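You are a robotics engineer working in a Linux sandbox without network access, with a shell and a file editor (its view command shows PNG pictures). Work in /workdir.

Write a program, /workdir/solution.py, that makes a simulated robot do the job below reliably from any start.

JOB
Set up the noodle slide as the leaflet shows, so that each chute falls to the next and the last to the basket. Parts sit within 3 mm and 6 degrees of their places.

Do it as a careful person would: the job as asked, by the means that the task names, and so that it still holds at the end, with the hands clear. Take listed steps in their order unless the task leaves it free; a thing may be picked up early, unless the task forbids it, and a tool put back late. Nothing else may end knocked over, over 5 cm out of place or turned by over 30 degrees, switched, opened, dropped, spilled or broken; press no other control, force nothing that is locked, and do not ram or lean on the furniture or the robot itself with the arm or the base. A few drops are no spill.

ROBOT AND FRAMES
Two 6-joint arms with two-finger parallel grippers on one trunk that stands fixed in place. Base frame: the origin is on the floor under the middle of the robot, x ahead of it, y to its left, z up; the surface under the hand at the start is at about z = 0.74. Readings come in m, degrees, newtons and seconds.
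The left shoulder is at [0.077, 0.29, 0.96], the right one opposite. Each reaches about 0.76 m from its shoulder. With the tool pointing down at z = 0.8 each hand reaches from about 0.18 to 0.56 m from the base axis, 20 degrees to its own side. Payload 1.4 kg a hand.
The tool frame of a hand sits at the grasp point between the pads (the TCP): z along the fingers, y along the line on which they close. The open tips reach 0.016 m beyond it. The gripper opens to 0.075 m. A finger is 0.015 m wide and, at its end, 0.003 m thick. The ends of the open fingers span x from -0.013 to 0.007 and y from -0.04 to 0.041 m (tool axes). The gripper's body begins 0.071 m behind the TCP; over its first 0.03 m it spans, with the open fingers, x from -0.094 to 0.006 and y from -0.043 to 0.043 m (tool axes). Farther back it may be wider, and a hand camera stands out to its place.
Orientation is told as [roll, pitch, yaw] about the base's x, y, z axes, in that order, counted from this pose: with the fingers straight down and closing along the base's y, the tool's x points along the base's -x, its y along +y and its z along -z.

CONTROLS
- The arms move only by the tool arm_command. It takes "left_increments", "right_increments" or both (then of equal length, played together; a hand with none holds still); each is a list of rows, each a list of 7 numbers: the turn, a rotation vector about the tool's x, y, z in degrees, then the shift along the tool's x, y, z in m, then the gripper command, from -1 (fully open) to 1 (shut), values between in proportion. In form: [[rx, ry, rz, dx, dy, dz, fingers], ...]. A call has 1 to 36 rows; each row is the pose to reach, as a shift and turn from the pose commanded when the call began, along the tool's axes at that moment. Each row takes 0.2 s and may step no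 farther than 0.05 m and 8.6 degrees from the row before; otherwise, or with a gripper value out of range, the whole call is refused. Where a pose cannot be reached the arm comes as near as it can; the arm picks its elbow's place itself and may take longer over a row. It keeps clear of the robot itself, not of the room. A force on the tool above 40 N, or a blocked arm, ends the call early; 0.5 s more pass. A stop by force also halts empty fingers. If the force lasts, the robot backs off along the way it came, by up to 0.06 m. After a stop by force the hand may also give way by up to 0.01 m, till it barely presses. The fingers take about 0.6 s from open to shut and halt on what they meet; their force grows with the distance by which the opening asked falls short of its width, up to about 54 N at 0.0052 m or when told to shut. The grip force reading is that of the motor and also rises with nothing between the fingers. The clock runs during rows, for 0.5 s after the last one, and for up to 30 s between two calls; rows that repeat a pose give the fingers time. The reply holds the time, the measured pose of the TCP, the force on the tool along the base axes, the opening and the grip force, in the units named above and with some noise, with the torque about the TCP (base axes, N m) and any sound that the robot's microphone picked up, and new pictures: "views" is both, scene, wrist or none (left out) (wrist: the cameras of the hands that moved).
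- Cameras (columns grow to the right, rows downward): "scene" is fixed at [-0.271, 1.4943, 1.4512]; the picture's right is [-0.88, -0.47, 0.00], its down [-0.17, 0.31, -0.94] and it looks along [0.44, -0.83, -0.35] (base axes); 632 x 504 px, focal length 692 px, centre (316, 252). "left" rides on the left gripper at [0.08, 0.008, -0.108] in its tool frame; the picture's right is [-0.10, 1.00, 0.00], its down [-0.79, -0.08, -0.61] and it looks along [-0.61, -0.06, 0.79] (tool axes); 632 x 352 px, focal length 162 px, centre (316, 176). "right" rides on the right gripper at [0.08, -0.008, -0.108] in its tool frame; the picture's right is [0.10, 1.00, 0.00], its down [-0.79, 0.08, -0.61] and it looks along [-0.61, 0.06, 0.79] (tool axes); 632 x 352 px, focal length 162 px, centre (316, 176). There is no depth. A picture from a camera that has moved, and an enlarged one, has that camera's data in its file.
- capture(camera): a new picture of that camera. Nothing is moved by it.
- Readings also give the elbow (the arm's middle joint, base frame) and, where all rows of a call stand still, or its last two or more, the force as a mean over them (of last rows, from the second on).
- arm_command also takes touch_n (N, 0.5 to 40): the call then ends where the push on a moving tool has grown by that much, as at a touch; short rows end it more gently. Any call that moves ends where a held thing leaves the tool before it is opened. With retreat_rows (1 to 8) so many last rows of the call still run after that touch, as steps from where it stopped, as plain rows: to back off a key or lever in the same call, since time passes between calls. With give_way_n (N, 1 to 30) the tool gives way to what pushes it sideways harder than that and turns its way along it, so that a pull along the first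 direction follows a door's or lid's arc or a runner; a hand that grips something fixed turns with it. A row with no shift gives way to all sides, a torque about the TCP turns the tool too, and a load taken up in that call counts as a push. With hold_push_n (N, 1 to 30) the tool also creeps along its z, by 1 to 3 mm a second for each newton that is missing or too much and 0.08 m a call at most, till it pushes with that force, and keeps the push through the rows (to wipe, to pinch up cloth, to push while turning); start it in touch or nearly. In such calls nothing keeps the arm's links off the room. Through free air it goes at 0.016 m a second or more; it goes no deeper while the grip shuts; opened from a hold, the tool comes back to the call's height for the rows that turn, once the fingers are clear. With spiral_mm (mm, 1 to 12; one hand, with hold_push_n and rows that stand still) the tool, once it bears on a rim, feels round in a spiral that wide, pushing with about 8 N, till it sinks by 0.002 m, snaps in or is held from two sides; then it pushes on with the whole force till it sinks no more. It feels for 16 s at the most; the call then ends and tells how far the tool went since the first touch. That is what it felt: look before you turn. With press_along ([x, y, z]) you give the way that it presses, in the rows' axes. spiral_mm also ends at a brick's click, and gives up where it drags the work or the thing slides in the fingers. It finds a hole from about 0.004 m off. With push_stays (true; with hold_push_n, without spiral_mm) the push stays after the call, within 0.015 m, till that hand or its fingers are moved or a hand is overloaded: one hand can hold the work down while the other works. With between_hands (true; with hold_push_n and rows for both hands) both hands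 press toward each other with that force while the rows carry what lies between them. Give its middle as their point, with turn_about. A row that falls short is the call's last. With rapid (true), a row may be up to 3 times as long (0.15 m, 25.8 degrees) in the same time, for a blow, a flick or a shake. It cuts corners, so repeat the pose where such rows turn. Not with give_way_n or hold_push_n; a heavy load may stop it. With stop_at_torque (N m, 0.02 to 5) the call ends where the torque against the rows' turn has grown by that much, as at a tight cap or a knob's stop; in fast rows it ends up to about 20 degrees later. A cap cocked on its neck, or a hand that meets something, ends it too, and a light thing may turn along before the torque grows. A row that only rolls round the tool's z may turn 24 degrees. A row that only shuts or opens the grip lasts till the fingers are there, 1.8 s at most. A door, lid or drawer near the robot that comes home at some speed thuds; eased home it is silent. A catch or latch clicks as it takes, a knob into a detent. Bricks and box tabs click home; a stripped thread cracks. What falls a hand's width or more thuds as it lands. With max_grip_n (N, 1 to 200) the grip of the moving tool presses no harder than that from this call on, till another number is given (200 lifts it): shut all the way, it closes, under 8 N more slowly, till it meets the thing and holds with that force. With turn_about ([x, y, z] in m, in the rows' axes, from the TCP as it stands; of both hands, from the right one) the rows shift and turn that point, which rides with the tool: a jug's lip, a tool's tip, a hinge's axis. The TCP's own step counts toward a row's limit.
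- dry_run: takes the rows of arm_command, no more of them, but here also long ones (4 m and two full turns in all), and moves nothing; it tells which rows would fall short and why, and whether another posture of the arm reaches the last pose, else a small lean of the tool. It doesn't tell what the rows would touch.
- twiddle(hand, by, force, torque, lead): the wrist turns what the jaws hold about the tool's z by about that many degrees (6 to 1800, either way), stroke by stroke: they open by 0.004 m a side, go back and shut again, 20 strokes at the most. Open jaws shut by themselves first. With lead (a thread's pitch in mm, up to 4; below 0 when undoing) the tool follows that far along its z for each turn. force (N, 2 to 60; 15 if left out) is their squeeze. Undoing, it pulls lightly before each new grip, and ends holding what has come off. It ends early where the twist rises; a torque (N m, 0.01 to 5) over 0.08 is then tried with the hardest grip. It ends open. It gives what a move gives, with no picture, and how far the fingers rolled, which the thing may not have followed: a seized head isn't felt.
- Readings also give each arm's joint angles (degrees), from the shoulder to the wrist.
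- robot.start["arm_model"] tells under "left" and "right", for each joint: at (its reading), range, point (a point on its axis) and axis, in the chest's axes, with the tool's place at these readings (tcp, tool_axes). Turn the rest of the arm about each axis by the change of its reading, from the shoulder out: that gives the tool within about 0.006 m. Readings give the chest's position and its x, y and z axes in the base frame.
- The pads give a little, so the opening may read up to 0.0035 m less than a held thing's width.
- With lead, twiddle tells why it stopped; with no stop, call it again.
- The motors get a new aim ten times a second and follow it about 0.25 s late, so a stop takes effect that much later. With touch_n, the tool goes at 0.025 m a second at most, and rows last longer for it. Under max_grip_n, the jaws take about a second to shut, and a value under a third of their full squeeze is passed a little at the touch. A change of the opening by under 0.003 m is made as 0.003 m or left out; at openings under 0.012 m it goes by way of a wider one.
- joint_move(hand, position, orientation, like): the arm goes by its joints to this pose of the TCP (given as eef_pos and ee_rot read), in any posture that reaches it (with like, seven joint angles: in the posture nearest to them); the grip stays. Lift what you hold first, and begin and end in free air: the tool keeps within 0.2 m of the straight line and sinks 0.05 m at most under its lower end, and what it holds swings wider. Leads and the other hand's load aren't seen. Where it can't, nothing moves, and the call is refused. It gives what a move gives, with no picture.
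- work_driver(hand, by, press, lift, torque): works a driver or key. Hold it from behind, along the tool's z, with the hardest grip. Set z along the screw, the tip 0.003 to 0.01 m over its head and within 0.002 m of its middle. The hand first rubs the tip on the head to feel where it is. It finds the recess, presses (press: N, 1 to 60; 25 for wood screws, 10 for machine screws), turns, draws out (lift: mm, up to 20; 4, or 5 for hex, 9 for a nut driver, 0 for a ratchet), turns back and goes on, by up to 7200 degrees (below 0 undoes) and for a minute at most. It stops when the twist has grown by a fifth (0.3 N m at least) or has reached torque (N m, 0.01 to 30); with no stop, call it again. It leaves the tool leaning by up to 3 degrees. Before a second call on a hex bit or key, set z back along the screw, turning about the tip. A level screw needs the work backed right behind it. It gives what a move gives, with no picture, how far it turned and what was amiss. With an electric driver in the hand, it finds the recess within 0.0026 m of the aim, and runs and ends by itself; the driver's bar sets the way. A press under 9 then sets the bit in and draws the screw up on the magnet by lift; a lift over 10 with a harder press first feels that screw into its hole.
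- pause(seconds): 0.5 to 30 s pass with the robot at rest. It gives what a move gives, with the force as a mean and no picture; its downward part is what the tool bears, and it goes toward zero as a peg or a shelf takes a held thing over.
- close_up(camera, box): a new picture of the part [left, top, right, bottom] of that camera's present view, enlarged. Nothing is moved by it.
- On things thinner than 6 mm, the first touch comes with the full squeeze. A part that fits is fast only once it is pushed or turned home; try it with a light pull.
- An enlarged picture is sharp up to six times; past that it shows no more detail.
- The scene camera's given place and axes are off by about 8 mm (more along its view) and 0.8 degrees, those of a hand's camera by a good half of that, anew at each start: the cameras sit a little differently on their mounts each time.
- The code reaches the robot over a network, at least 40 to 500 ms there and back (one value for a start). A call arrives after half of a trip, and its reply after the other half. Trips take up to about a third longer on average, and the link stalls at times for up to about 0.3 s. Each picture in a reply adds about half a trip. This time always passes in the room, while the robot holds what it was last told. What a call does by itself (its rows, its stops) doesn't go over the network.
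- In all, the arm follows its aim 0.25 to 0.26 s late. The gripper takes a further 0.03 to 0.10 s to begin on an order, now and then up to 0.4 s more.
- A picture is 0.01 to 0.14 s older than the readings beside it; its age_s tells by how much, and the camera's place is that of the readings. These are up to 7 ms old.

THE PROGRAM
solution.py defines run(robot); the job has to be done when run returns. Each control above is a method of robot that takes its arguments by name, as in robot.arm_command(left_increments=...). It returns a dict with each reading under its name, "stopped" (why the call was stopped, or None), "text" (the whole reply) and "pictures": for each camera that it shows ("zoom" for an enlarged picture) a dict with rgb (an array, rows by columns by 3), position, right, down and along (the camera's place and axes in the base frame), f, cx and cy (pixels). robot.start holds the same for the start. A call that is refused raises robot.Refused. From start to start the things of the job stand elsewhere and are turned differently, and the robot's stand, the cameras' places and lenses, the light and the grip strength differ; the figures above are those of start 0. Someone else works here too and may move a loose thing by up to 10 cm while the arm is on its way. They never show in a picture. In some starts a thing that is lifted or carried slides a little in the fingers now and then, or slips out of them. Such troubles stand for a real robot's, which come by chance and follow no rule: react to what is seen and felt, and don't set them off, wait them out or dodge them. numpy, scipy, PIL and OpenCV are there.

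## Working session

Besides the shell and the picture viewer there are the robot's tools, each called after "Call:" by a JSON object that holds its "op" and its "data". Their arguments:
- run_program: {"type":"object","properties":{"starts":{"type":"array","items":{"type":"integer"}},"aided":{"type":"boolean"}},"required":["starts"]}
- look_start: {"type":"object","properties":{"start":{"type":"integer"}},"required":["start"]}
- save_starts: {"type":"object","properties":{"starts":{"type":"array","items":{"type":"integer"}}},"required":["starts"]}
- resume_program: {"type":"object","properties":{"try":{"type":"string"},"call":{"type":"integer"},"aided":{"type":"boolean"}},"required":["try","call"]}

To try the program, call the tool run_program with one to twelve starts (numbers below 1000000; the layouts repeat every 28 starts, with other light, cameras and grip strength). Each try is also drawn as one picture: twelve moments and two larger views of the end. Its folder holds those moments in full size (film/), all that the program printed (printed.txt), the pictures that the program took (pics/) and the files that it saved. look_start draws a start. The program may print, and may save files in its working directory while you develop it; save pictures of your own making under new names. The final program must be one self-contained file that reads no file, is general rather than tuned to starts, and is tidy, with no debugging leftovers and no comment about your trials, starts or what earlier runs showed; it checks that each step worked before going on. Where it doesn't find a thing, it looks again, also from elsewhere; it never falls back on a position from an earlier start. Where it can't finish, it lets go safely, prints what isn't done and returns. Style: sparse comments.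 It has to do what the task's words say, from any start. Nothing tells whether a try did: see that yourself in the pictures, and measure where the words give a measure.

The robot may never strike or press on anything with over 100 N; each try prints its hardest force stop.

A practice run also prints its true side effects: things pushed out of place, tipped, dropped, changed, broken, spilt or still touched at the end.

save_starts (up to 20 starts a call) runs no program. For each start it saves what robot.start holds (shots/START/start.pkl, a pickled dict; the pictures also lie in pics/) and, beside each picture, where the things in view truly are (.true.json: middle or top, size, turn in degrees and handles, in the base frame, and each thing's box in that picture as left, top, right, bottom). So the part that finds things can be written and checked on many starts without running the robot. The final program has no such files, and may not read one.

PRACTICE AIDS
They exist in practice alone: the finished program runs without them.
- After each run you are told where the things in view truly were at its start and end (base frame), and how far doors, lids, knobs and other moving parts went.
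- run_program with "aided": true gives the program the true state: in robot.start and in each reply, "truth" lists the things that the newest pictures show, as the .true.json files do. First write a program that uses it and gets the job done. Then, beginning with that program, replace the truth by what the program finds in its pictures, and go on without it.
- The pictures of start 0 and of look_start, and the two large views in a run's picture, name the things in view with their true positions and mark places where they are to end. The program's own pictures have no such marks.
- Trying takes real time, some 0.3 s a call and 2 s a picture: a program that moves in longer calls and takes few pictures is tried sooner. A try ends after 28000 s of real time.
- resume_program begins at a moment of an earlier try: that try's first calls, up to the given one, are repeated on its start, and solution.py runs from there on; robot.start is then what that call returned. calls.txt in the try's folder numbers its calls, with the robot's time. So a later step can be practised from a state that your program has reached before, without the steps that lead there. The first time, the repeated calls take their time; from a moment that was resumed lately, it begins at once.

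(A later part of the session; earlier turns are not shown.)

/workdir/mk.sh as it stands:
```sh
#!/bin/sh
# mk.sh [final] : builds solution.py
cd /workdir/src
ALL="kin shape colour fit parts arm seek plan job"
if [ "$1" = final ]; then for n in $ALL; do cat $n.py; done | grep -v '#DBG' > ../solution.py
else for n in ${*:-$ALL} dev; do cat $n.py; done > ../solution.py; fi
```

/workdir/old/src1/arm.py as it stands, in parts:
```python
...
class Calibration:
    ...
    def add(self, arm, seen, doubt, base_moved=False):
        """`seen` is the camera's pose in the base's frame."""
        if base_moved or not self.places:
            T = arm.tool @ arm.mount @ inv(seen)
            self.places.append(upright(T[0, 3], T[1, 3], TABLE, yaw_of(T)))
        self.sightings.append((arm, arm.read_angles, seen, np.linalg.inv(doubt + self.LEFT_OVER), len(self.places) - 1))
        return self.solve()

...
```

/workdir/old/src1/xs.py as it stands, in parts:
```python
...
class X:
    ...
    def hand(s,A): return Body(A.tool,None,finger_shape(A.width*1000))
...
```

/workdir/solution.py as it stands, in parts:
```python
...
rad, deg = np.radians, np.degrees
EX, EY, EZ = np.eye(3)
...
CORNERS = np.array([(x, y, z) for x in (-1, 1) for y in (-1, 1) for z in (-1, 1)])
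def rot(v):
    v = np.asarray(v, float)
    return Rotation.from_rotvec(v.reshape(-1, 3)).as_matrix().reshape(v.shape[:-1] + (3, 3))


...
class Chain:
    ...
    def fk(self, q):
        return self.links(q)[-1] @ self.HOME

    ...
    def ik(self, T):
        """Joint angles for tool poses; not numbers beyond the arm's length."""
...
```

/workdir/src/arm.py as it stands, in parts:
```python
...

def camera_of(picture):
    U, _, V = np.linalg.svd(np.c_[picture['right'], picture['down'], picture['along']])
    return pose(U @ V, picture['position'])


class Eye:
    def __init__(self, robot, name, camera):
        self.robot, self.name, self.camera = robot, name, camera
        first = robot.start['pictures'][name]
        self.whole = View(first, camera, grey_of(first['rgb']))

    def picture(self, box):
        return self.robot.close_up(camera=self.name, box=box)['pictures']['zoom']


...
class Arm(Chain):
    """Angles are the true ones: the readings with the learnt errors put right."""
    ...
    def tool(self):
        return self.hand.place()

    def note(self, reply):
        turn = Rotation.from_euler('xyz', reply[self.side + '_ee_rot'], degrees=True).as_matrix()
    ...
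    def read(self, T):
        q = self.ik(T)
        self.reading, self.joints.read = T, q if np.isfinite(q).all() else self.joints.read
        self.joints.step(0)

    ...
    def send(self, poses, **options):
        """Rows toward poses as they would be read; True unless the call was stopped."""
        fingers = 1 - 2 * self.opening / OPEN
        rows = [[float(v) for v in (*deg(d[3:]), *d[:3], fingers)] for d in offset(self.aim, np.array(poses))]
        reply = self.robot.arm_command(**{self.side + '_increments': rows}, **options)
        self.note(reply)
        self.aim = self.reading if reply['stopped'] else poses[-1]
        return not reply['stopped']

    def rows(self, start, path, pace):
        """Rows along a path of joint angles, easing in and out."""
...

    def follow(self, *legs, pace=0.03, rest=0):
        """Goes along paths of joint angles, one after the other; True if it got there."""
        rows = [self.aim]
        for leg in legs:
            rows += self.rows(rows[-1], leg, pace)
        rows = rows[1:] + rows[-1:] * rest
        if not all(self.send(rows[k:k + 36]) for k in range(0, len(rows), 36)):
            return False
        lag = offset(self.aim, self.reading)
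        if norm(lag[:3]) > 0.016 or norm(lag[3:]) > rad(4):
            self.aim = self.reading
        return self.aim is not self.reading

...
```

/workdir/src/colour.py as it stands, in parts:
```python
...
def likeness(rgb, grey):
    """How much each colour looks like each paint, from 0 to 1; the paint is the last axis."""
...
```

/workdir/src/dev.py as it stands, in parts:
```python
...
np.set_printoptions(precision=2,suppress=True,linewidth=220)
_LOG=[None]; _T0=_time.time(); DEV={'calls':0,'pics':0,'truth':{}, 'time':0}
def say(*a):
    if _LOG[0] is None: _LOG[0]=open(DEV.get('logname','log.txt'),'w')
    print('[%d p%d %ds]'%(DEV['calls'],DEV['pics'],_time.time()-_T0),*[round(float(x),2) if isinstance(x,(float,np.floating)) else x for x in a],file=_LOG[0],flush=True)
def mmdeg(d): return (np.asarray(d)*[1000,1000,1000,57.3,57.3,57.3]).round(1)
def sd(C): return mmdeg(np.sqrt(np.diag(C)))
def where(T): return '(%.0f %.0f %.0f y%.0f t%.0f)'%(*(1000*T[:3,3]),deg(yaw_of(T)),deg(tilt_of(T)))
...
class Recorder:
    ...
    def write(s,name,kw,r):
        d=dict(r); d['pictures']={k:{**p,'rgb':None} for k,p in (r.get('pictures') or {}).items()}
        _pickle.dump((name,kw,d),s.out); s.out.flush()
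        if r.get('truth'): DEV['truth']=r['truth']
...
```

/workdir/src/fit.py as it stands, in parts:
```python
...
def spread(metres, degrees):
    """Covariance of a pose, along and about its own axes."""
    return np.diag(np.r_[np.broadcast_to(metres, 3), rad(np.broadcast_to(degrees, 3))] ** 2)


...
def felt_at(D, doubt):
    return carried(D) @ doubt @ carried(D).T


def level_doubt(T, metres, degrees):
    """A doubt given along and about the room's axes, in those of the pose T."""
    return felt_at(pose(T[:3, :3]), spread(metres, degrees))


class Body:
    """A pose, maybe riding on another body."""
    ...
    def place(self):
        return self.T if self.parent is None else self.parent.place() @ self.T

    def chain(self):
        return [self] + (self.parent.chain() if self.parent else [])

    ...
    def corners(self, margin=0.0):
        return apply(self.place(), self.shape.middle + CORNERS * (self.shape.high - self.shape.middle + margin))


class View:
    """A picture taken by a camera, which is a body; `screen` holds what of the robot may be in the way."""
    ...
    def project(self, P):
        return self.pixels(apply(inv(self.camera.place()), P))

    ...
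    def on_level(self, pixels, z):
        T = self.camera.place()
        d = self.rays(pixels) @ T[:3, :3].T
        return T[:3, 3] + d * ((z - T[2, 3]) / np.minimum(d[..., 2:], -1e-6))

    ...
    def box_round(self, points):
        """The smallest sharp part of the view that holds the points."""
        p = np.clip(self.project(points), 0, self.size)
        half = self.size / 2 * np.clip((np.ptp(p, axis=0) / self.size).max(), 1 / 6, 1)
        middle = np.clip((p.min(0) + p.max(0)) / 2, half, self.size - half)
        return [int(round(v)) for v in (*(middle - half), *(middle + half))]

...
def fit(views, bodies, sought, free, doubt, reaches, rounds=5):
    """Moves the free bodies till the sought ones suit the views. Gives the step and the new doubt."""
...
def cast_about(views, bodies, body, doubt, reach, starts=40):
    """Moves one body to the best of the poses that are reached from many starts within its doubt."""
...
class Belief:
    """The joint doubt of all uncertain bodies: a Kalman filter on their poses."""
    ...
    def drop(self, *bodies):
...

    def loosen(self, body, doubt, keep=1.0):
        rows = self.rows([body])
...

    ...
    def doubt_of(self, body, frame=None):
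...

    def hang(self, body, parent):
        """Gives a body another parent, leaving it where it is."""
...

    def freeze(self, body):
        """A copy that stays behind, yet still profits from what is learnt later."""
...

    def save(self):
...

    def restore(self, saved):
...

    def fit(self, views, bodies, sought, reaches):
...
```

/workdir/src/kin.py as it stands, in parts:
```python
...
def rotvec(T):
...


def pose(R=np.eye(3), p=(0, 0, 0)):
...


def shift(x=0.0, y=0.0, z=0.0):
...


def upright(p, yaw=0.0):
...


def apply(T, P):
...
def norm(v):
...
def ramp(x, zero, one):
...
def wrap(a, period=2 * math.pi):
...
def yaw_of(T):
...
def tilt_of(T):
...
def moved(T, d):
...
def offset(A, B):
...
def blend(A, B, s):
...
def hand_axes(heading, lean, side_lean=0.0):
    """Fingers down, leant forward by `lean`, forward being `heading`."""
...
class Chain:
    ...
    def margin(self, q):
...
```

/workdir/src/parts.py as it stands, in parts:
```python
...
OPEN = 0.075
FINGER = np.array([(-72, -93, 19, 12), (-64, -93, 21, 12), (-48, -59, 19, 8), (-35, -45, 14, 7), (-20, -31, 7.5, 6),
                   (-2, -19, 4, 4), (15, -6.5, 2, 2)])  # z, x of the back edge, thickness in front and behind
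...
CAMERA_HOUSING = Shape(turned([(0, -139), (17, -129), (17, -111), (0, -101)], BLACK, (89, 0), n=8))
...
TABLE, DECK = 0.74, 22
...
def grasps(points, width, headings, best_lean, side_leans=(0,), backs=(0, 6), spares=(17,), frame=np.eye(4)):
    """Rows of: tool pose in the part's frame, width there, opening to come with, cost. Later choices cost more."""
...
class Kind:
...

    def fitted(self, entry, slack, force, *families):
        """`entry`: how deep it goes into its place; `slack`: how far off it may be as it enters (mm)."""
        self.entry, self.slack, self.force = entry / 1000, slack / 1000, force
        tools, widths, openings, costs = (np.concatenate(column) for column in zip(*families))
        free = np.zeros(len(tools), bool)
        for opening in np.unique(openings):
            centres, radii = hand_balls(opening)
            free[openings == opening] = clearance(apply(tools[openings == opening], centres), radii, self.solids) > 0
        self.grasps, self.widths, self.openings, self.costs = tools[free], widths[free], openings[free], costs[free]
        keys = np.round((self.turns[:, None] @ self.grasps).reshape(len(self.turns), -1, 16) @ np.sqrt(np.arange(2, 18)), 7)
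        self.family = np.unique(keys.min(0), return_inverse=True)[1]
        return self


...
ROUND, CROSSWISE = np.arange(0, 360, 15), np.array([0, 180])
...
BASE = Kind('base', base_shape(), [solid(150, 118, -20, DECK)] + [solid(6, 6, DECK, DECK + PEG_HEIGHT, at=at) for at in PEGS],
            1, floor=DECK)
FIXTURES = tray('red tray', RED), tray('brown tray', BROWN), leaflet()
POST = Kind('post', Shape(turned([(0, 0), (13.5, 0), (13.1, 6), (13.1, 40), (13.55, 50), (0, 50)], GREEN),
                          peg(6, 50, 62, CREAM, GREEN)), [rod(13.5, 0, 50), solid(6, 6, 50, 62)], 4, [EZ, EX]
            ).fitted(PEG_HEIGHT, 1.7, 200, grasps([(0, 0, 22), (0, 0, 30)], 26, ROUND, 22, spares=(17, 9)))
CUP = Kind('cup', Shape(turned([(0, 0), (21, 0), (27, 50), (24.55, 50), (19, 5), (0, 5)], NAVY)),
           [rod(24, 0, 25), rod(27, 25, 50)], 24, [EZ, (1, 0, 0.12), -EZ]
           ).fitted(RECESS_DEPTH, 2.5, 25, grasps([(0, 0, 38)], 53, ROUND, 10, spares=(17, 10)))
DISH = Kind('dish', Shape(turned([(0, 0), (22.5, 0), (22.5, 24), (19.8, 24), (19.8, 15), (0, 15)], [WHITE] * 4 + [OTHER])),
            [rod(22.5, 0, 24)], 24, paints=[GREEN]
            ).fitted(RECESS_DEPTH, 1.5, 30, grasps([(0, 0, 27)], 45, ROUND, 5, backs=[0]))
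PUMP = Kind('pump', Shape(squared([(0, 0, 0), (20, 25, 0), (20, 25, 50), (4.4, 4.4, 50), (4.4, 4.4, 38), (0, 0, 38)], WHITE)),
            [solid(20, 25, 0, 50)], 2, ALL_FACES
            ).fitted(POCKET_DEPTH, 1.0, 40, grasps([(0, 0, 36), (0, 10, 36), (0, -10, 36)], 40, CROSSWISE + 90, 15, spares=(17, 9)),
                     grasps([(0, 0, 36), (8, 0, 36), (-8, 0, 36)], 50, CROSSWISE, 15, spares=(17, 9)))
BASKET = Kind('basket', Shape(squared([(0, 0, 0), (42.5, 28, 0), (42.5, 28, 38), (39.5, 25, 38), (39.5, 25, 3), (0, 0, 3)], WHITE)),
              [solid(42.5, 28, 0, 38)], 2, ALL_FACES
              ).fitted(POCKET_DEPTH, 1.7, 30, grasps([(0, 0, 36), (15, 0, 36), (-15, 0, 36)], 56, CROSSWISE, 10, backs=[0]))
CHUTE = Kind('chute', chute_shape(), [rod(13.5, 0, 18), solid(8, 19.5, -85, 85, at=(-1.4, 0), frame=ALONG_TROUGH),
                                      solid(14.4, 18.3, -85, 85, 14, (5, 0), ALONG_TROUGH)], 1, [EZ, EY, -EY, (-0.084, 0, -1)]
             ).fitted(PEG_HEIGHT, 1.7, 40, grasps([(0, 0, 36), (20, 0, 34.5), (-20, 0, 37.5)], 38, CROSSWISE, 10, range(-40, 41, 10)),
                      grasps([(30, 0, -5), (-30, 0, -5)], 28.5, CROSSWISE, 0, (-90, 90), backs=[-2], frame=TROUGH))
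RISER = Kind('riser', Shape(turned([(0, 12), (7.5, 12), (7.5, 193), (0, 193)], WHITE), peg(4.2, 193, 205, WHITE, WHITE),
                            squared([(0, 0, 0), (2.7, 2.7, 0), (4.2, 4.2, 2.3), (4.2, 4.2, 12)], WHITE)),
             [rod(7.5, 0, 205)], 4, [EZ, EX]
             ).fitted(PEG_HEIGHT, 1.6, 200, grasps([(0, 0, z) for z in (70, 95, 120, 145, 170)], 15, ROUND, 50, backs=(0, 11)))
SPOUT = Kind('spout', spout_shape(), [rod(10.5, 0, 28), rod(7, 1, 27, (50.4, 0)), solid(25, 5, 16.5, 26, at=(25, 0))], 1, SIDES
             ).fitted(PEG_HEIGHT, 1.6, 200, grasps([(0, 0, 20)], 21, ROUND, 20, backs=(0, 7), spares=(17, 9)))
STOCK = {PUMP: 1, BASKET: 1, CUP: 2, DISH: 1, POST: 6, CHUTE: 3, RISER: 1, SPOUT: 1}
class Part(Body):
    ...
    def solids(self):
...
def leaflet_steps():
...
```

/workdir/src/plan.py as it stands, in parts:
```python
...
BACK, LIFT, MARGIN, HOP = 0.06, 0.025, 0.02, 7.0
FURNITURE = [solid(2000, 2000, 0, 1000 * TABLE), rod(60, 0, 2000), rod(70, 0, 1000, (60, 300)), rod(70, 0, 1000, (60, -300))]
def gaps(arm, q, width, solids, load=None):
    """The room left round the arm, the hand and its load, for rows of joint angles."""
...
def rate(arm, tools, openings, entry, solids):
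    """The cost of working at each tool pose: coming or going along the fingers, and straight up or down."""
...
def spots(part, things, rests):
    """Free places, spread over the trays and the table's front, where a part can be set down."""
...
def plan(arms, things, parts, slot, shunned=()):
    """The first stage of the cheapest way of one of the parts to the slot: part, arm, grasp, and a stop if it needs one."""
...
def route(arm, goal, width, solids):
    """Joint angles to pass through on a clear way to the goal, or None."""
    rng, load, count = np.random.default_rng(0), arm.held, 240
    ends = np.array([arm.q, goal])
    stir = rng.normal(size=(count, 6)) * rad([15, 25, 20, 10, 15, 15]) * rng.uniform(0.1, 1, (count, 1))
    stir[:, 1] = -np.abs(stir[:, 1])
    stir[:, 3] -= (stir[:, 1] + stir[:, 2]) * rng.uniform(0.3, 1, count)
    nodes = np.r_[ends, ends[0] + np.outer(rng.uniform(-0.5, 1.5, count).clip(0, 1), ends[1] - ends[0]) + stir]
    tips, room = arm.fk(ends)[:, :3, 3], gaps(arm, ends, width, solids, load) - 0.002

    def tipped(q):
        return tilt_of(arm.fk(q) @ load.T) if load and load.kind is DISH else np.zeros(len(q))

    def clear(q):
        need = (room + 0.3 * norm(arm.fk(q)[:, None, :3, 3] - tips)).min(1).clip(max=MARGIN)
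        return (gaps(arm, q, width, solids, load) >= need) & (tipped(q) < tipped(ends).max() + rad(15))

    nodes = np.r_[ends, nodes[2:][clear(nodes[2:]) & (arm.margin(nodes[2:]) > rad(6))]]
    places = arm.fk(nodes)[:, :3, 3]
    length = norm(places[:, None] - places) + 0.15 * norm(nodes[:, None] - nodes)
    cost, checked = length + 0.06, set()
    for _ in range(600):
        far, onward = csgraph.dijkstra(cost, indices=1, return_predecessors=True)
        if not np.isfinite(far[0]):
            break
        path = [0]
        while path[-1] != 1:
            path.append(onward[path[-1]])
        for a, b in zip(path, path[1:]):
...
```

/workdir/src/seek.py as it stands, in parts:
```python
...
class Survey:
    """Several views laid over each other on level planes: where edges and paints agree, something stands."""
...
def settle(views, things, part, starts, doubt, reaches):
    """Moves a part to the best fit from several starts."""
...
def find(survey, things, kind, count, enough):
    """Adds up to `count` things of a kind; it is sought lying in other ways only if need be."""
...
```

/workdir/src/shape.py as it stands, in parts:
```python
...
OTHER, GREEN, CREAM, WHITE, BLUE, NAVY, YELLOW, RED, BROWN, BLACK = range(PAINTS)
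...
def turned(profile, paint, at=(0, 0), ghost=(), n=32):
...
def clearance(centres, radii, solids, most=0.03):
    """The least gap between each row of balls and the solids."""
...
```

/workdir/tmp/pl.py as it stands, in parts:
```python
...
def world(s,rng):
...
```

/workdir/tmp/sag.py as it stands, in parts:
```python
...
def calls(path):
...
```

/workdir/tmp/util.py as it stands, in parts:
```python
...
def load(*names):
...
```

```bash
cd /workdir/tmp && cat > sp.py <<'E'
from pl import *
for s in 0,3,4,6,8,9,10,12:
    things,base,arms=world(s,np.random.default_rng(s)); slot=base.T@leaflet_steps()[-1].home; out=[]
    for lean in 45,52.5,56,60:
        best=[]
        for h in -15,-22,-30,-37:
            tools=slot@pose(hand_axes(rad(h),rad(lean)),(0,0,0.02))@shift(z=-8/1000); arm=arms[1]
            m=np.minimum(arm.margin(arm.ik(tools)),arm.margin(arm.ik(moved(tools,0.032*EZ)))); best.append('%3.0f'%(deg(m)))
        out.append('%g:'%lean+' '.join(best))
    print(s,(slot[:2,3]*1000).round(),*out,sep=' | ')
E
python3 sp.py; ls /workdir/runs/012_start0/pics | tail -n 20 | tr '\n' ' '
```

```text
0 | [582. -91.] | 45:-57 -57   4  19 | 52.5:-57  19  33  40 | 56: 10  29  41  47 | 60: 24  38  48  55
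3 | [ 606. -137.] | 45:-57 -57 -57 -57 | 52.5:-57 -57   7  25 | 56:-57 -57  21  34 | 60:-57   8  32  42
4 | [576. -97.] | 45:-57 -57  18  27 | 52.5: 14  29  39  45 | 56: 25  37  46  52 | 60: 34  44  51  58
6 | [ 574. -191.] | 45:-57 -57  20  29 | 52.5:-57  21  35  44 | 56:  7  27  41  48 | 60: 16  34  40  46
8 | [593. -47.] | 45:-57 -57 -57 -57 | 52.5:-57 -57  19  29 | 56:-57  16  30  38 | 60: 11  29  40  46
9 | [595. -47.] | 45:-57 -57 -57 -57 | 52.5:-57 -57  18  27 | 56:-57  14  29  37 | 60:  8  28  39  46
10 | [613. -97.] | 45:-57 -57 -57 -57 | 52.5:-57 -57   3  21 | 56:-57 -57  21  32 | 60:-57  14  32  41
12 | [ 609. -143.] | 45:-57 -57 -57 -57 | 52.5:-57 -57  14  28 | 56:-57 -57  26  36 | 60:-57  17  35  45
137_zoom.json 137_zoom.png 138_zoom.json 138_zoom.png 140_zoom.json 140_zoom.png 141_zoom.json 141_zoom.png 156_zoom.json 156_zoom.png 157_zoom.json 157_zoom.png 159_zoom.json 159_zoom.png 160_zoom.json 160_zoom.png 173_zoom.json 173_zoom.png 174_zoom.json 174_zoom.png 
```

```bash
cd /workdir/src && python3 - <<'E'
s=open('parts.py').read()
s=s.replace("def fitted(self, entry, slack, force, *families):","def fitted(self, entry, slack, force, *families, untouched=slice(0)):")
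s=s.replace("""        self.grasps, self.widths, self.openings, self.costs =""","""        pads = np.array([(x, s * 500 * widths[0], z) for z in range(-20, 16, 5) for s in (1, -1)
                         for x in (6, np.interp(z, FINGER[:, 0], FINGER[:, 1]))]) / 1000
        free &= clearance(apply(tools, pads), 0, self.solids[untouched]) > -0.0005
        self.grasps, self.widths, self.openings, self.costs =""")
s=s.replace("grasps([(0, 0, 20)], 21, ROUND, 20, backs=(0, 7), spares=(17, 9)))","""grasps([(0, 0, 20)], 21, ROUND / 2 + [[0], [180]], 20, backs=(0, 7, 10, 13), spares=(17, 9)),
                      untouched=slice(1, 3))""".replace("ROUND / 2 + [[0], [180]]","np.arange(0, 360, 7.5)"))
open('parts.py','w').write(s)
E
cd ../tmp; python3 -c "
from pl import *
k=SPOUT; h=np.round(wrap(deg(np.arctan2(k.grasps[:,1,1],k.grasps[:,0,1]))-90,360),1); l=np.round(deg(np.arccos(-k.grasps[:,2,2].clip(-1,1)))-.1); b=np.round(1000*norm(k.grasps[:,:3,3]-[0,0,.02]))
for bb in np.unique(b): print(bb,np.unique(h[(b==bb)&(l==52)&(k.grasps[:,2,0]<0)]))
"; (python3 pl.py 3 8 9 > o1.txt 2>&1 &  python3 pl.py 10 12 4 > o2.txt 2>&1; wait); cat o1.txt o2.txt
```

```text
0.0 [-180.  -172.5 -165.   -15.    -7.5    0.     7.5   15.   165.   172.5]
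7.0 [-180.  -172.5 -165.  -157.5  -22.5  -15.    -7.5    0.     7.5   15.    22.5  157.5  165.   172.5]
10.0 [-180.  -172.5 -165.   -30.   -22.5  -15.    -7.5    0.     7.5   15.    22.5   30.   165.   172.5]
13.0 [-180.  -172.5 -165.   -37.5  -30.   -22.5  -15.    -7.5    0.     7.5   15.    22.5   30.    37.5  165.   172.5]
3 29s pu:R0/30 ba:L0/30 cu:R0/15 cu:R0/15 di:L0/23 po:R0/23 po:R0/38 po:R0/38 ch:L0/15 po:R0/38 po:R0/38 ch:L0/25 po:R1/45 ch:L8/12>R1/41 ri:R0/60 sp:R10/30>R3/53
8 24s pu:R0/30 ba:L4/30 cu:R0/23 cu:R0/30 di:L0/8 po:R0/23 po:L0/30 po:L0/38 ch:L0/8 po:L1/53 po:R1/45 ch:L0/23 po:R1/53 ch:L9/21>L1/33 ri:R0/60 sp:R2/53
9 8s pu:R0/30 ba:L0/15 cu:R0/23 cu:R0/30 di:L0/8 po:R0/23 po:L0/30 po:L0/30 ch:L0/8 po:L1/53 po:R1/53 ch:L0/23 po:R1/53 ch:L1/33 ri:R0/60 sp:R2/53
10 5s pu:R0/30 ba:L0/23 cu:R0/23 cu:R0/15 di:L0/23 po:R0/23 po:L0/38 po:L0/45 ch:L0/15 po:R1/53 po:R0/45 ch:L0/23 po:R1/53 ch:L3/55 ri:R0/60 sp:R3/53
12 32s pu:R7/23>R0/30 ba:L0/30 cu:R0/15 cu:R0/15 di:L0/23 po:R0/23 po:R0/38 po:R0/38 ch:L0/15 po:R0/38 po:R0/38 ch:L0/25 po:R1/53 ch:L8/8>R1/41 ri:R0/60 sp:R10/30>R3/53
4 32s pu:R1/23 ba:L0/15 cu:R0/15 cu:R0/8 di:L0/15 po:R0/23 po:L0/38 po:R0/38 ch:L0/8 po:R0/45 po:R0/37 ch:L0/23 po:R1/45 ch:L9/39>R1/41 ri:R0/60 sp:R9/30>R1/53
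```

```bash
cd /workdir/src && python3 - <<'E'
s=open('arm.py').read()
s=s.replace("""        return self.hand.place()

""","""        return self.fingers.place()

    def solve(self, tools):
        return self.ik(tools @ inv(self.hand.T @ self.fingers.T))

""")
s=s.replace('''        """Rows toward poses as they would be read; True unless the call was stopped."""''','''        """Rows toward poses as they would be read."""''')
s=s.replace("""        self.aim = self.reading if reply['stopped'] else poses[-1]
        return not reply['stopped']
""","""        self.aim = self.reading if reply['stopped'] else poses[-1]
        if reply['stopped']:
            raise Setback(reply['stopped'])
""")
a=s.index("    def follow(")
s=s[:a]+'''    def follow(self, *legs, pace=0.03, rest=4, **options):
        """Goes along paths of joint angles, one after the other, and comes to rest."""
        if not all(np.isfinite(leg).all() for leg in legs):
            raise Setback('out of reach')
        rows = [self.aim]
        for leg in legs:
            rows += self.rows(rows[-1], leg, pace)
        rows = rows[1:] + rows[-1:] * rest
        for k in range(0, len(rows), 36):
            self.send(rows[k:k + 36], **options)
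        lag = offset(self.aim, self.reading)
        if norm(lag[:3]) > 0.02 or norm(lag[3:]) > rad(5):
            say('LAG', mmdeg(lag))  #DBG
            self.aim = self.reading
            raise Setback('the arm fell short')

    def straight(self, *tools, **options):
        """Goes in straight lines through tool poses."""
        tools = [self.fk(self.ik(self.aim) + self.joints.error) @ self.hand.T @ self.fingers.T, *tools]
        self.follow(*[self.solve(blend(a, b, np.linspace(0, 1, 7)[1:])) for a, b in zip(tools, tools[1:])], **options)

    def grip(self, opening, force=200):
        self.opening = opening
        self.send([self.aim] * 4, max_grip_n=force)
'''
s=s.replace("def camera_of(",'''class Setback(Exception):
    """A step that did not work out."""


def camera_of(''')
open('arm.py','w').write(s)
s=open('plan.py').read()
s=s.replace("""    nodes = np.r_[ends, ends[0] + np.outer(rng.uniform(-0.5, 1.5, count).clip(0, 1), ends[1] - ends[0]) + stir]
""","""    nodes = ends[0] + np.outer(rng.uniform(-0.5, 1.5, count).clip(0, 1), ends[1] - ends[0]) + stir
    nodes = np.concatenate([nodes] + [arm.ik(moved(arm.fk(ends), h * EZ)) for h in (0.03, 0.06, 0.09)])
    nodes = nodes[arm.margin(nodes) > rad(6)]
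""")
s=s.replace("""    nodes = np.r_[ends, nodes[2:][clear(nodes[2:]) & (arm.margin(nodes[2:]) > rad(6))]]""","""    nodes = np.r_[ends, nodes[clear(nodes)]]""")
s=s.replace("""    cost, checked = length + 0.06, set()""","""    low = ramp(places[:, 2] - TABLE, 0.13, 0.05)
    cost, checked = length + 0.04 + 1.5 * (low[:, None] + low) * norm(places[:, None, :2] - places[:, :2]), set()""")
open('plan.py','w').write(s)
E
cat > job.py <<'E'


# ----------------------------------------------------------------------- the job

OVERVIEW = [140, 0, 492, 196]
VANTAGES = (0.34, 0.06), (0.47, 0.15), (0.34, 0.26), (0.5, 0.33), (0.34, 0.42), (0.47, 0.51)
GLANCES = (-0.08, 0.08, 0.92, -70, 5), (-0.12, 0, 0.92, 20, 10), (-0.14, 0.03, 0.89, -20, 45), (-0.03, 0.03, 0.9, -10, 30)


def misfit(T, seat):
    """Shift and turn from the seat to T, in the room's axes."""
    return np.r_[T[:3, 3] - seat[:3, 3], rotvec(T[:3, :3] @ seat[:3, :3].T)]


def displaced(T, d):
    return pose(rot(d[3:]) @ T[:3, :3], T[:3, 3] + d[:3])


class Job:
    def __init__(self, robot):
        self.belief, self.rng = Belief(), np.random.default_rng(0)
        self.arms = [Arm(robot, side, self.belief) for side in ('left', 'right')]
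        camera = Body(camera_of(robot.start['pictures']['scene']))
        self.scene = Eye(robot, 'scene', self.belief.add(camera, spread([0.008, 0.008, 0.015], 0.8)))
        self.base, self.slots = Part(BASE, np.eye(4)), leaflet_steps()
        self.things, self.shunned, self.surveys, self.stale, self.stop = [], [], 0, True, None

    def solids(self, without=None):
        return FURNITURE + [block for thing in self.things if thing is not without for block in thing.solids()]

    def fitted(self):
        return [slot.part for slot in self.slots if slot.part]

    def loose(self):
        return [thing for thing in self.things if thing.kind in STOCK and thing.parent is None]

    def support(self, slot):
        return slot.on.part if slot.on else self.base

    def seat(self, slot):
        """Where the slot is now; the way round is taken from the base, for its support may have gone in turned."""
        T, home = self.support(slot).place(), self.base.place() @ (slot.on.home if slot.on else np.eye(4))
        turned_back = T @ self.support(slot).kind.turns
        return turned_back[norm(offset(home, turned_back)[:, 3:]).argmin()] @ slot.T

    def go(self, arm, goal):
        for other in self.arms:
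            if other is not arm and np.abs(other.q - other.parking).max() > rad(8):
                self.travel(other, other.parking)
        self.travel(arm, goal)

    def travel(self, arm, goal):
        path = route(arm, goal, max(arm.width, arm.opening), self.solids(arm.held)) if np.isfinite(goal).all() else None
        if path is None:
            raise Setback('no clear way')
        say('  go', arm.side, len(path), where(arm.fk(goal)))  #DBG
        arm.follow(*path[:, None])

    def vantage(self, arm, p, heading, lean):
        """Takes the camera to look from about there; False if that cannot be done."""
        q = arm.ik(pose(hand_axes(rad(heading), rad(lean + np.arange(0, 45, 3))), np.add(p, np.outer([0, 0.04, 0.08], EZ))[:, None]))
        q = q[arm.margin(q) > rad(6)]
        q = q[gaps(arm, q, OPEN, self.solids()) > 0.025] if len(q) else q
        if len(q):
            arm.opening = OPEN
            self.go(arm, q[0])
        return len(q) > 0

    def scene_view(self, points):
        self.belief.loosen(self.scene.camera, spread(0.0003, 0.02))
        screen = [b for a in self.arms for b in (a.hand, a.fingers, Body(np.eye(4), CAMERA_HOUSING, a.hand))]
        return View(self.scene.picture(self.scene.whole.box_round(points)), self.scene.camera, self.scene.whole.grey, screen)

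    def look(self, views, sought, reaches):
        self.belief.fit(views, self.things, sought, reaches)

    # ---- getting the bearings

    def find_base(self, view):
        blue = likeness(view.smooth, view.grey)[..., BLUE] > 0.6
        labels, count = ndimage.label(ndimage.binary_opening(blue, np.ones((3, 3))))
        before, tries = self.belief.save(), []
        for label in 1 + np.argsort(-np.bincount(labels.ravel())[1:])[:2]:
            points = view.on_level(np.argwhere(labels == label)[:, ::-1], TABLE + 0.015)
            middle, _, angle = cv2.minAreaRect(points[:, :2].astype(np.float32))
            for turn in range(4):
                self.base.T = upright((*middle, TABLE), rad(angle + 90 * turn))
                self.belief.add(self.base, spread([0.03, 0.03, 0.0002], [0.03, 0.03, 8]))
                self.belief.fit([view], [self.base] + self.fitted(), [self.base], (60, 30, 12, 4))
                tries.append((self.base.match * (self.base.seen > 150), self.belief.save()))
                self.belief.restore(before)
        match, best = max(tries + [(0, before)], key=lambda t: t[0])
        say('base', [round(t[0], 2) for t in tries])  #DBG
        self.belief.restore(best if match > 0.7 else before)
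        return match > 0.7

    def calibrate(self):
        """Learns the errors of joints and cameras by looking at the base from several sides."""
        for arm in self.arms:
            for x, y in (0.33, 0.1), (0.3, 0), (0.38, 0.2):
                self.vantage(arm, (x, y * arm.sign, 1.01), -20 * arm.sign, 15)
                if self.things or self.find_base(arm.view(box=[105, 0, 527, 234])):
                    break
            else:
                raise Setback('the base is not to be seen')
            self.things = [self.base]
            self.look([arm.view(self.base.corners(0.03))], [self.base], (60, 30, 12, 4))
            x, y = self.base.T[:2, 3]
            for dx, dy, z, heading, lean in GLANCES:
                if self.vantage(arm, (x + dx, y + dy * arm.sign, z), heading * arm.sign, lean):
                    self.look([arm.view(self.base.corners(0.02))], [self.base], (40, 16, 6, 3))
            view = arm.view(apply(arm.tool, CORNERS * (0.01, 0.05, 0.02)))
            view.screen = []
            self.belief.fit([view], [arm.fingers], [arm.fingers], (24, 10, 4))
            say('calibrated', arm.side, self.base.match, arm.fingers.match, deg(arm.joints.error), where(self.base.T))  #DBG
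            self.vantage(arm, (0.34, 0.06 * arm.sign, 1.01), 0, 15)

    def check_base(self):
        for arm in self.arms:
            self.travel(arm, arm.parking)
        before = self.belief.save()
        self.belief.loosen(self.base, spread([0.002, 0.002, 0], [0, 0, 0.5]))
        self.look([self.scene_view(self.base.corners(0.05))], [self.base], (60, 24, 10, 4))
        say('scene', self.base.match, self.base.seen, where(self.base.T))  #DBG
        if self.base.match < 0.6:
            self.belief.restore(before)
            self.find_base(self.scene_view(self.base.corners(0.12)))

    def survey(self):
        """Finds the trays, the leaflet and all parts that are not in place."""
        self.check_base()
        views = []
        for arm in self.arms:
            for x, y in VANTAGES + self.rng.uniform(-0.03, 0.03, (len(VANTAGES), 2)) * (self.surveys > 0):
                if self.vantage(arm, (x, y * arm.sign, 1.01), 0, 15):
                    views.append(arm.view(box=OVERVIEW))
                    self.look(views[-1:], [self.base], (16, 8, 3))
                    views[-1].camera = self.belief.freeze(arm.eye.camera)
                    views[-1].screen = [Body(inv(arm.eye.camera.T), b.shape, views[-1].camera) for b in (arm.hand, arm.fingers)]
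        self.review(views)
        self.belief.drop(*self.loose(), *[view.camera for view in views])
        self.things = [self.base] + self.fitted()
        survey = Survey(views, (0.2, -0.75), (0.85, 0.8))
        for kind in FIXTURES + (CHUTE, POST, CUP, BASKET, PUMP, SPOUT, DISH, RISER):
            missing = STOCK.get(kind, 1) - sum(thing.kind is kind for thing in self.things)
            find(survey, self.things, kind, missing, 0.6 if self.surveys % 2 == 0 else 0.5)
        self.surveys, self.stale = self.surveys + 1, False

    def strays(self, slot, part):
        d = misfit(part.place() @ part.kind.turns[norm(offset(self.seat(slot), part.place() @ part.kind.turns)[:, 3:]).argmin()], self.seat(slot))
        say('  seated?', slot.name, mmdeg(d), part.match, part.seen, true_of(part, self.base))  #DBG
        return norm(d[:2]) > 0.003 or d[2] > 0.002 or norm(d[3:5]) > rad(5) or abs(d[5]) > rad(6) and not part.kind.round

    def review(self, views):
        """Gives up the slots whose parts are gone, and those that rest on them."""
        self.look(views, [self.base] + self.fitted(), (8, 4))
        for slot in self.slots:
            if slot.part and (slot.on and not slot.on.part or slot.part.seen > 60 and slot.part.match < 0.3 or self.strays(slot, slot.part)):
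                say('GONE', slot.name, slot.part.match, slot.part.seen)  #DBG
                self.belief.hang(slot.part, None)
                slot.part, self.stale = None, True

    # ---- handling

    def inspect(self, arm, part):
        """Measures a part from close by; True if it is about where it was thought to be."""
        before, view = part.T, arm.view(part.corners(0.02))
        turns = upright((0, 0, 0), rad([0, 30, 60] if len(part.kind.turns) == 4 else [0]))
        doubt = level_doubt(before, [0.005, 0.005, 0.001], [1, 1, 6]) + spread(0, [0, 0, 8])
        self.belief.drop(part)
        settle([view], self.things, part, before @ turns, doubt, (40, 20, 8, 4))
        self.belief.add(part, doubt)
        self.look([view], [part], (6, 3))
        change = offset(before, part.T)
        say('  inspect', part.match, part.seen, mmdeg(change), where(part.T), true_of(part, self.base))  #DBG
        if part.match < 0.55:
            part.T, self.stale = before, True
            raise Setback('the %s is not where it was' % part.kind.name)
        return norm(change[:3]) < 0.006 and norm(change[3:]) < rad(5)

    def pick(self, arm, part, g):
        kind = part.kind
        arm.opening = kind.openings[g]
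        self.go(arm, arm.solve(part.T @ kind.grasps[g] @ shift(z=-BACK)))
        if not self.inspect(arm, part):
            return
        tool = part.T @ kind.grasps[g]
        self.shunned.append((arm, tool))
        near = tool @ shift(z=-0.012)
        arm.straight(near, pace=0.012, rest=3)
        bias = -misfit(arm.tool, near)
        for _ in range(3):
            arm.straight(displaced(tool, bias), pace=0.006, rest=3)
            miss = misfit(arm.tool, tool)
            say('  reach', mmdeg(bias), mmdeg(miss))  #DBG
            if norm(miss[:3]) < 0.002:
                break
            bias -= 0.7 * miss
        arm.grip(0, kind.force)
        say('  width', 1000 * arm.width, 1000 * kind.widths[g])  #DBG
        if not -0.005 < arm.width - kind.widths[g] < 0.003:
            arm.grip(kind.openings[g])
            self.stale = True
            raise Setback('the %s is not in the fingers' % kind.name)
        arm.held, arm.held_width = part, arm.width
        self.belief.hang(part, arm.fingers)
        self.belief.loosen(part, felt_at(part.T, spread([0.0008, 0.002, 0.0005], [2, 0.7, 2])))
        before = part.T
        self.look([arm.view(part.corners(0.005))], [part], (20, 10, 4))
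        say('  gripped', part.match, mmdeg(offset(inv(before), inv(part.T))), sd(self.belief.doubt_of(part, arm.fingers)))  #DBG
        arm.straight(moved(displaced(tool, bias), (kind.entry + LIFT) * EZ), pace=0.008, rest=0)

    def measure(self, arm, seat, supports, first):
        """Measures the load against its place, with the hand's camera and the scene's."""
        part = arm.held
        points = np.r_[part.corners(0.006), apply(seat, CORNERS * 0.025)]
        views = [arm.view(points), self.scene_view(points)] + ([arm.view(self.base.corners(0.01))] if first else [])
        self.belief.loosen(self.base, spread([0.0003, 0.0003, 0], [0, 0, 0.1]))
        before, saved = part.T, self.belief.save()
        pixels = views[0].project(part.corners())
        slide = level_doubt(part.place(), [0.001, 0.001, 0.003], 0) + felt_at(part.T, spread([0.002, 0.0003, 0.002], [1, 5, 1]))
        cast_about(views[:1], self.things, part, slide, 60)
        fit(views[:1], self.things, [part], [part], slide / 4, (8, 4))
        slid, after = norm(views[0].project(part.corners()) - pixels).mean() / views[0].f * 0.13, part.T
        say('  in hand', part.match, 1000 * slid, mmdeg(offset(inv(before), inv(after))))  #DBG
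        self.belief.restore(saved)
        if slid > 0.001:
            part.T = after
        self.belief.loosen(part, slide * (1 if slid > 0.001 else 0.01))
        self.look(views, [part] + supports, (24, 10, 5, 3) if first else (10, 5, 3))
        say('  measured', *['%.2f/%d' % (b.match, b.seen) for b in [part] + supports], mmdeg(offset(inv(before), inv(part.T))), sd(self.belief.doubt_of(part, supports[0])), true_of(part, self.base))  #DBG
        if self.base.seen > 100 and self.base.match < 0.45:
            self.belief.restore(saved)
            self.stale = True
            raise Setback('the base is not where it was')

    def lower(self, arm, seat, entry, slack, supports):
        """Brings the load home from above; `seat` tells where that is by what is known now."""
        part, bias = arm.held, np.zeros(6)

        def at(height):
            return displaced(moved(seat(), height * EZ), bias) @ inv(part.T)

        self.measure(arm, seat(), supports, True)
        height, looked = entry + 0.01, False
        for n in range(12):
            arm.straight(at(height + 0.014), at(height), pace=0.006)
            miss = misfit(part.place(), moved(seat(), height * EZ))
            good = norm(miss[:2]) < slack * (0.35 + 0.04 * n) and norm(miss[3:]) < rad(1 + 0.1 * n) and abs(miss[2]) < 0.003
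            if good and not looked and supports[1:] + [slack < 0.004]:
                self.measure(arm, seat(), supports, False)
                miss, looked = misfit(part.place(), moved(seat(), height * EZ)), True
                good = norm(miss[:2]) < slack * (0.45 + 0.04 * n) and norm(miss[3:]) < rad(1.3 + 0.1 * n)
            say('  rehearse', 1000 * height, mmdeg(miss), good, arm.force)  #DBG
            if good:
                break
            bias -= miss * (1 if n == 0 else 0.7)
            height = entry + 0.005
        seen = part.place()[2, 3] - seat()[2, 3]
        lag = seen - height
        while height > -0.02:
            height -= 0.003
            arm.straight(at(height), pace=0.006, rest=2)
            miss = misfit(part.place(), seat())
            say('  step', 1000 * height, mmdeg(miss), arm.force)  #DBG
            lag = min(lag, miss[2] - height)
            if miss[2] - height > max(lag, 0) + 0.0055 or miss[2] < -0.0015:
                break
        if miss[2] > max(entry - 0.004, 0.003):
            arm.straight(at(entry + LIFT), pace=0.006)
            raise Setback('the %s did not go in' % part.kind.name)

    def put(self, arm, slot):
        part, kind = arm.held, arm.held.kind
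        solids, openings = self.solids(part), np.minimum(arm.held_width + np.array([0.019, 0.011]), OPEN)
        for stops in [None] if self.stop is None else [self.stop], None:
            stops = stops or spots(part, self.things, kind.rests[:1])
            seats = np.array([self.seat(slot) if stop is None else stop for stop in stops])[:, None] @ kind.turns
            tools = (seats @ inv(part.T)).reshape(-1, 4, 4)
            costs = np.array([rate(arm, tools, np.full(len(tools), o), kind.entry, solids) for o in openings]) + [[0], [2]]
            costs += 0.3 * norm(np.nan_to_num(arm.ik(tools))[:, 4:])
            if np.isfinite(costs.min()):
                break
        else:
            raise Setback('nowhere to put the %s' % kind.name)
        o, n, k = np.unravel_index(costs.argmin(), (2,) + seats.shape[:2])
        stop = stops[n]
        say('put', slot.name, 'slot' if stop is None else where(stop), costs.min())  #DBG

        def seat():
            return (self.seat(slot) if stop is None else stop) @ kind.turns[k]

        self.go(arm, arm.solve(moved(seat(), (kind.entry + LIFT) * EZ) @ inv(part.T)))
        supports = self.support(slot).chain() if stop is None else [self.base]
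        self.lower(arm, seat, *((kind.entry, kind.slack) if stop is None else (0.003, 0.01)), supports)
        left_at = part.place()
        arm.grip(openings[o])
        arm.held = None
        self.belief.drop(part)
        part.parent, part.T = None, left_at
        arm.straight(arm.tool @ shift(z=-BACK), pace=0.012)
        self.shunned = []
        if stop is not None:
            part.T = seat()
            return
        points = part.corners(0.02)
        views = [arm.view(points), self.scene_view(points)]
        self.look(views, supports, (16, 8, 4))
        doubt = level_doubt(seat(), [0.001, 0.001, 0.002], [1.5, 1.5, 2])
        settle(views, self.things, part, [seat(), moved(seat(), 0.5 * kind.entry * EZ), moved(seat(), kind.entry * EZ)], doubt, (16, 8, 4))
        self.belief.add(part, doubt)
        self.look(views, [part] + supports, (5, 3))
        if self.strays(slot, part) or part.match < 0.5:
            self.stale = part.match < 0.5
            raise Setback('the %s is not seated' % kind.name)
        self.belief.hang(part, self.support(slot))
        slot.part = part

    def advance(self, slot):
        for arm in self.arms:
            if arm.held:
                return self.put(arm, slot)
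        if self.stale:
            return self.survey()
        parts = [part for part in self.loose() if part.kind is slot.kind]
        cost, stage = plan(self.arms, self.things, parts, self.seat(slot), self.shunned)
        if stage is None:
            self.stale = True
            raise Setback('no %s within reach' % slot.kind.name)
        part, arm, g, self.stop = stage
        say('PICK', self.slots.index(slot), slot.name, arm.side, cost, where(part.T), 'lean', deg(np.arccos(-0.9999 * (part.T @ part.kind.grasps[g])[2, 2])), self.stop is not None and where(self.stop))  #DBG
        self.pick(arm, part, g)

    def recover(self):
        for arm in self.arms:
            if arm.held and arm.width < arm.held_width - 0.005:
                self.belief.drop(arm.held)
                self.things.remove(arm.held)
                arm.held, self.stale = None, True
            if not arm.held and gaps(arm, arm.q[None], arm.width, self.solids())[0] < 0.01:
                arm.straight(arm.tool @ shift(z=-BACK), pace=0.012)

    def work(self):
        self.calibrate()
        for _ in range(DEV.get('rounds', 60)):
            slot = next((slot for slot in self.slots if not slot.part), None)
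            if slot is None:
                break
            try:
                self.advance(slot)
            except Setback as why:
                say('SETBACK', why)  #DBG
                DEV['setbacks'] = DEV.get('setbacks', 0) + 1
                if DEV['setbacks'] > 6: break
                self.recover()
        for arm in self.arms:
            self.travel(arm, arm.parking)


def run(robot):
    Job(robot).work()
E
cat >> dev.py <<'E'
_NAMES={'post':'post piece','cup':'dipping cup','dish':'spring onion dish','pump':'water pump','basket':'noodle basket','chute':'bamboo chute','riser':'riser pipe','base':'noodle slide base'}
def true_of(part,base):
    """estimate minus truth, in the base's frame"""
    T=DEV['truth']; ts=[t for v in (T.values() if isinstance(T,dict) else [T]) for t in (v['things'] if isinstance(v,dict) else v)] if T else []
    for t in ts:
        if t['name']==_NAMES['base']: DEV['tb']=t
    ts=[t for t in ts if t['name']==_NAMES.get(part.kind.name)]
    if not ts or 'tb' not in DEV: return ''
    B=upright((*DEV['tb']['centre'][:2],0.74),rad(DEV['tb']['yaw'])); P=B@inv(base.place())@part.place(); c=apply(P,part.shape.middle)
    t=min(ts,key=lambda t:norm(c-t['centre']))
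    return 'ERR(%.0f %.0f %.0f y%.0f t%.0f/%s)'%(*(1000*(c-t['centre'])),wrap(deg(yaw_of(P))-t['yaw'],360/len(part.kind.turns)),deg(tilt_of(P)),t.get('tilt'))
E
cd .. && python3 - <<'E'
import pickle
f=open('/workdir/runs/016_start0/calls.pkl','rb')
for k in range(5):
    n,kw,r=pickle.load(f)
    if r.get('truth'): print(n,type(r['truth']),str(r['truth'])[:700])
E
sed -i "s/DEV={'calls':0/DEV={'rounds':9,'calls':0/" src/dev.py; ./mk.sh; python3 -c "import solution"
```

```text
start <class 'list'> [{'name': 'noodle slide base', 'centre': [0.499, 0.03, 0.757], 'size': [0.3, 0.236, 0.034], 'yaw': -91.0, 'tilt': 0, 'foot_top_z': [0.74, 0.774]}, {'name': 'post piece', 'centre': [0.439, -0.18, 0.776], 'size': [0.027, 0.027, 0.062], 'yaw': -90.0, 'tilt': 0, 'foot_top_z': [0.745, 0.807]}, {'name': 'bamboo chute', 'centre': [0.458, 0.307, 0.77], 'size': [0.172, 0.04, 0.051], 'yaw': -92.0, 'tilt': 0, 'foot_top_z': [0.745, 0.796]}, {'name': 'post piece', 'centre': [0.577, -0.424, 0.776], 'size': [0.027, 0.027, 0.062], 'yaw': -47.0, 'tilt': 0, 'foot_top_z': [0.745, 0.807]}, {'name': 'post piece', 'centre': [0.439, -0.24, 0.776], 'size': [0.027, 0.027, 0.062], 'yaw': -90.0, 'tilt': 0, 'foot_top_z
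arm_command <class 'list'> [{'name': 'noodle slide base', 'centre': [0.499, 0.03, 0.757], 'size': [0.3, 0.236, 0.034], 'yaw': -91.0, 'tilt': 0, 'foot_top_z': [0.74, 0.774]}, {'name': 'post piece', 'centre': [0.439, -0.18, 0.776], 'size': [0.027, 0.027, 0.062], 'yaw': -90.0, 'tilt': 0, 'foot_top_z': [0.745, 0.807]}, {'name': 'bamboo chute', 'centre': [0.458, 0.307, 0.77], 'size': [0.172, 0.04, 0.051], 'yaw': -92.0, 'tilt': 0, 'foot_top_z': [0.745, 0.796]}, {'name': 'post piece', 'centre': [0.577, -0.424, 0.776], 'size': [0.027, 0.027, 0.062], 'yaw': -47.0, 'tilt': 0, 'foot_top_z': [0.745, 0.807]}, {'name': 'post piece', 'centre': [0.439, -0.24, 0.776], 'size': [0.027, 0.027, 0.062], 'yaw': -90.0, 'tilt': 0, 'foot_top_z
arm_command <class 'list'> [{'name': 'noodle slide base', 'centre': [0.499, 0.03, 0.757], 'size': [0.3, 0.236, 0.034], 'yaw': -91.0, 'tilt': 0, 'foot_top_z': [0.74, 0.774]}, {'name': 'post piece', 'centre': [0.439, -0.18, 0.776], 'size': [0.027, 0.027, 0.062], 'yaw': -90.0, 'tilt': 0, 'foot_top_z': [0.745, 0.807]}, {'name': 'bamboo chute', 'centre': [0.458, 0.307, 0.77], 'size': [0.172, 0.04, 0.051], 'yaw': -92.0, 'tilt': 0, 'foot_top_z': [0.745, 0.796]}, {'name': 'post piece', 'centre': [0.577, -0.424, 0.776], 'size': [0.027, 0.027, 0.062], 'yaw': -47.0, 'tilt': 0, 'foot_top_z': [0.745, 0.807]}, {'name': 'post piece', 'centre': [0.439, -0.24, 0.776], 'size': [0.027, 0.027, 0.062], 'yaw': -90.0, 'tilt': 0, 'foot_top_z
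close_up <class 'list'> [{'name': 'noodle slide base', 'centre': [0.499, 0.03, 0.757], 'size': [0.3, 0.236, 0.034], 'yaw': -91.0, 'tilt': 0, 'foot_top_z': [0.74, 0.774]}, {'name': 'post piece', 'centre': [0.439, -0.18, 0.776], 'size': [0.027, 0.027, 0.062], 'yaw': -90.0, 'tilt': 0, 'foot_top_z': [0.745, 0.807]}, {'name': 'bamboo chute', 'centre': [0.458, 0.307, 0.77], 'size': [0.172, 0.04, 0.051], 'yaw': -92.0, 'tilt': 0, 'foot_top_z': [0.745, 0.796]}, {'name': 'post piece', 'centre': [0.577, -0.424, 0.776], 'size': [0.027, 0.027, 0.062], 'yaw': -47.0, 'tilt': 0, 'foot_top_z': [0.745, 0.807]}, {'name': 'post piece', 'centre': [0.439, -0.24, 0.776], 'size': [0.027, 0.027, 0.062], 'yaw': -90.0, 'tilt': 0, 'foot_top_z
close_up <class 'list'> [{'name': 'noodle slide base', 'centre': [0.499, 0.03, 0.757], 'size': [0.3, 0.236, 0.034], 'yaw': -91.0, 'tilt': 0, 'foot_top_z': [0.74, 0.774]}, {'name': 'post piece', 'centre': [0.439, -0.18, 0.776], 'size': [0.027, 0.027, 0.062], 'yaw': -90.0, 'tilt': 0, 'foot_top_z': [0.745, 0.807]}, {'name': 'bamboo chute', 'centre': [0.458, 0.307, 0.77], 'size': [0.172, 0.04, 0.051], 'yaw': -92.0, 'tilt': 0, 'foot_top_z': [0.745, 0.796]}, {'name': 'post piece', 'centre': [0.577, -0.424, 0.776], 'size': [0.027, 0.027, 0.062], 'yaw': -47.0, 'tilt': 0, 'foot_top_z': [0.745, 0.807]}, {'name': 'post piece', 'centre': [0.439, -0.24, 0.776], 'size': [0.027, 0.027, 0.062], 'yaw': -90.0, 'tilt': 0, 'foot_top_z
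```

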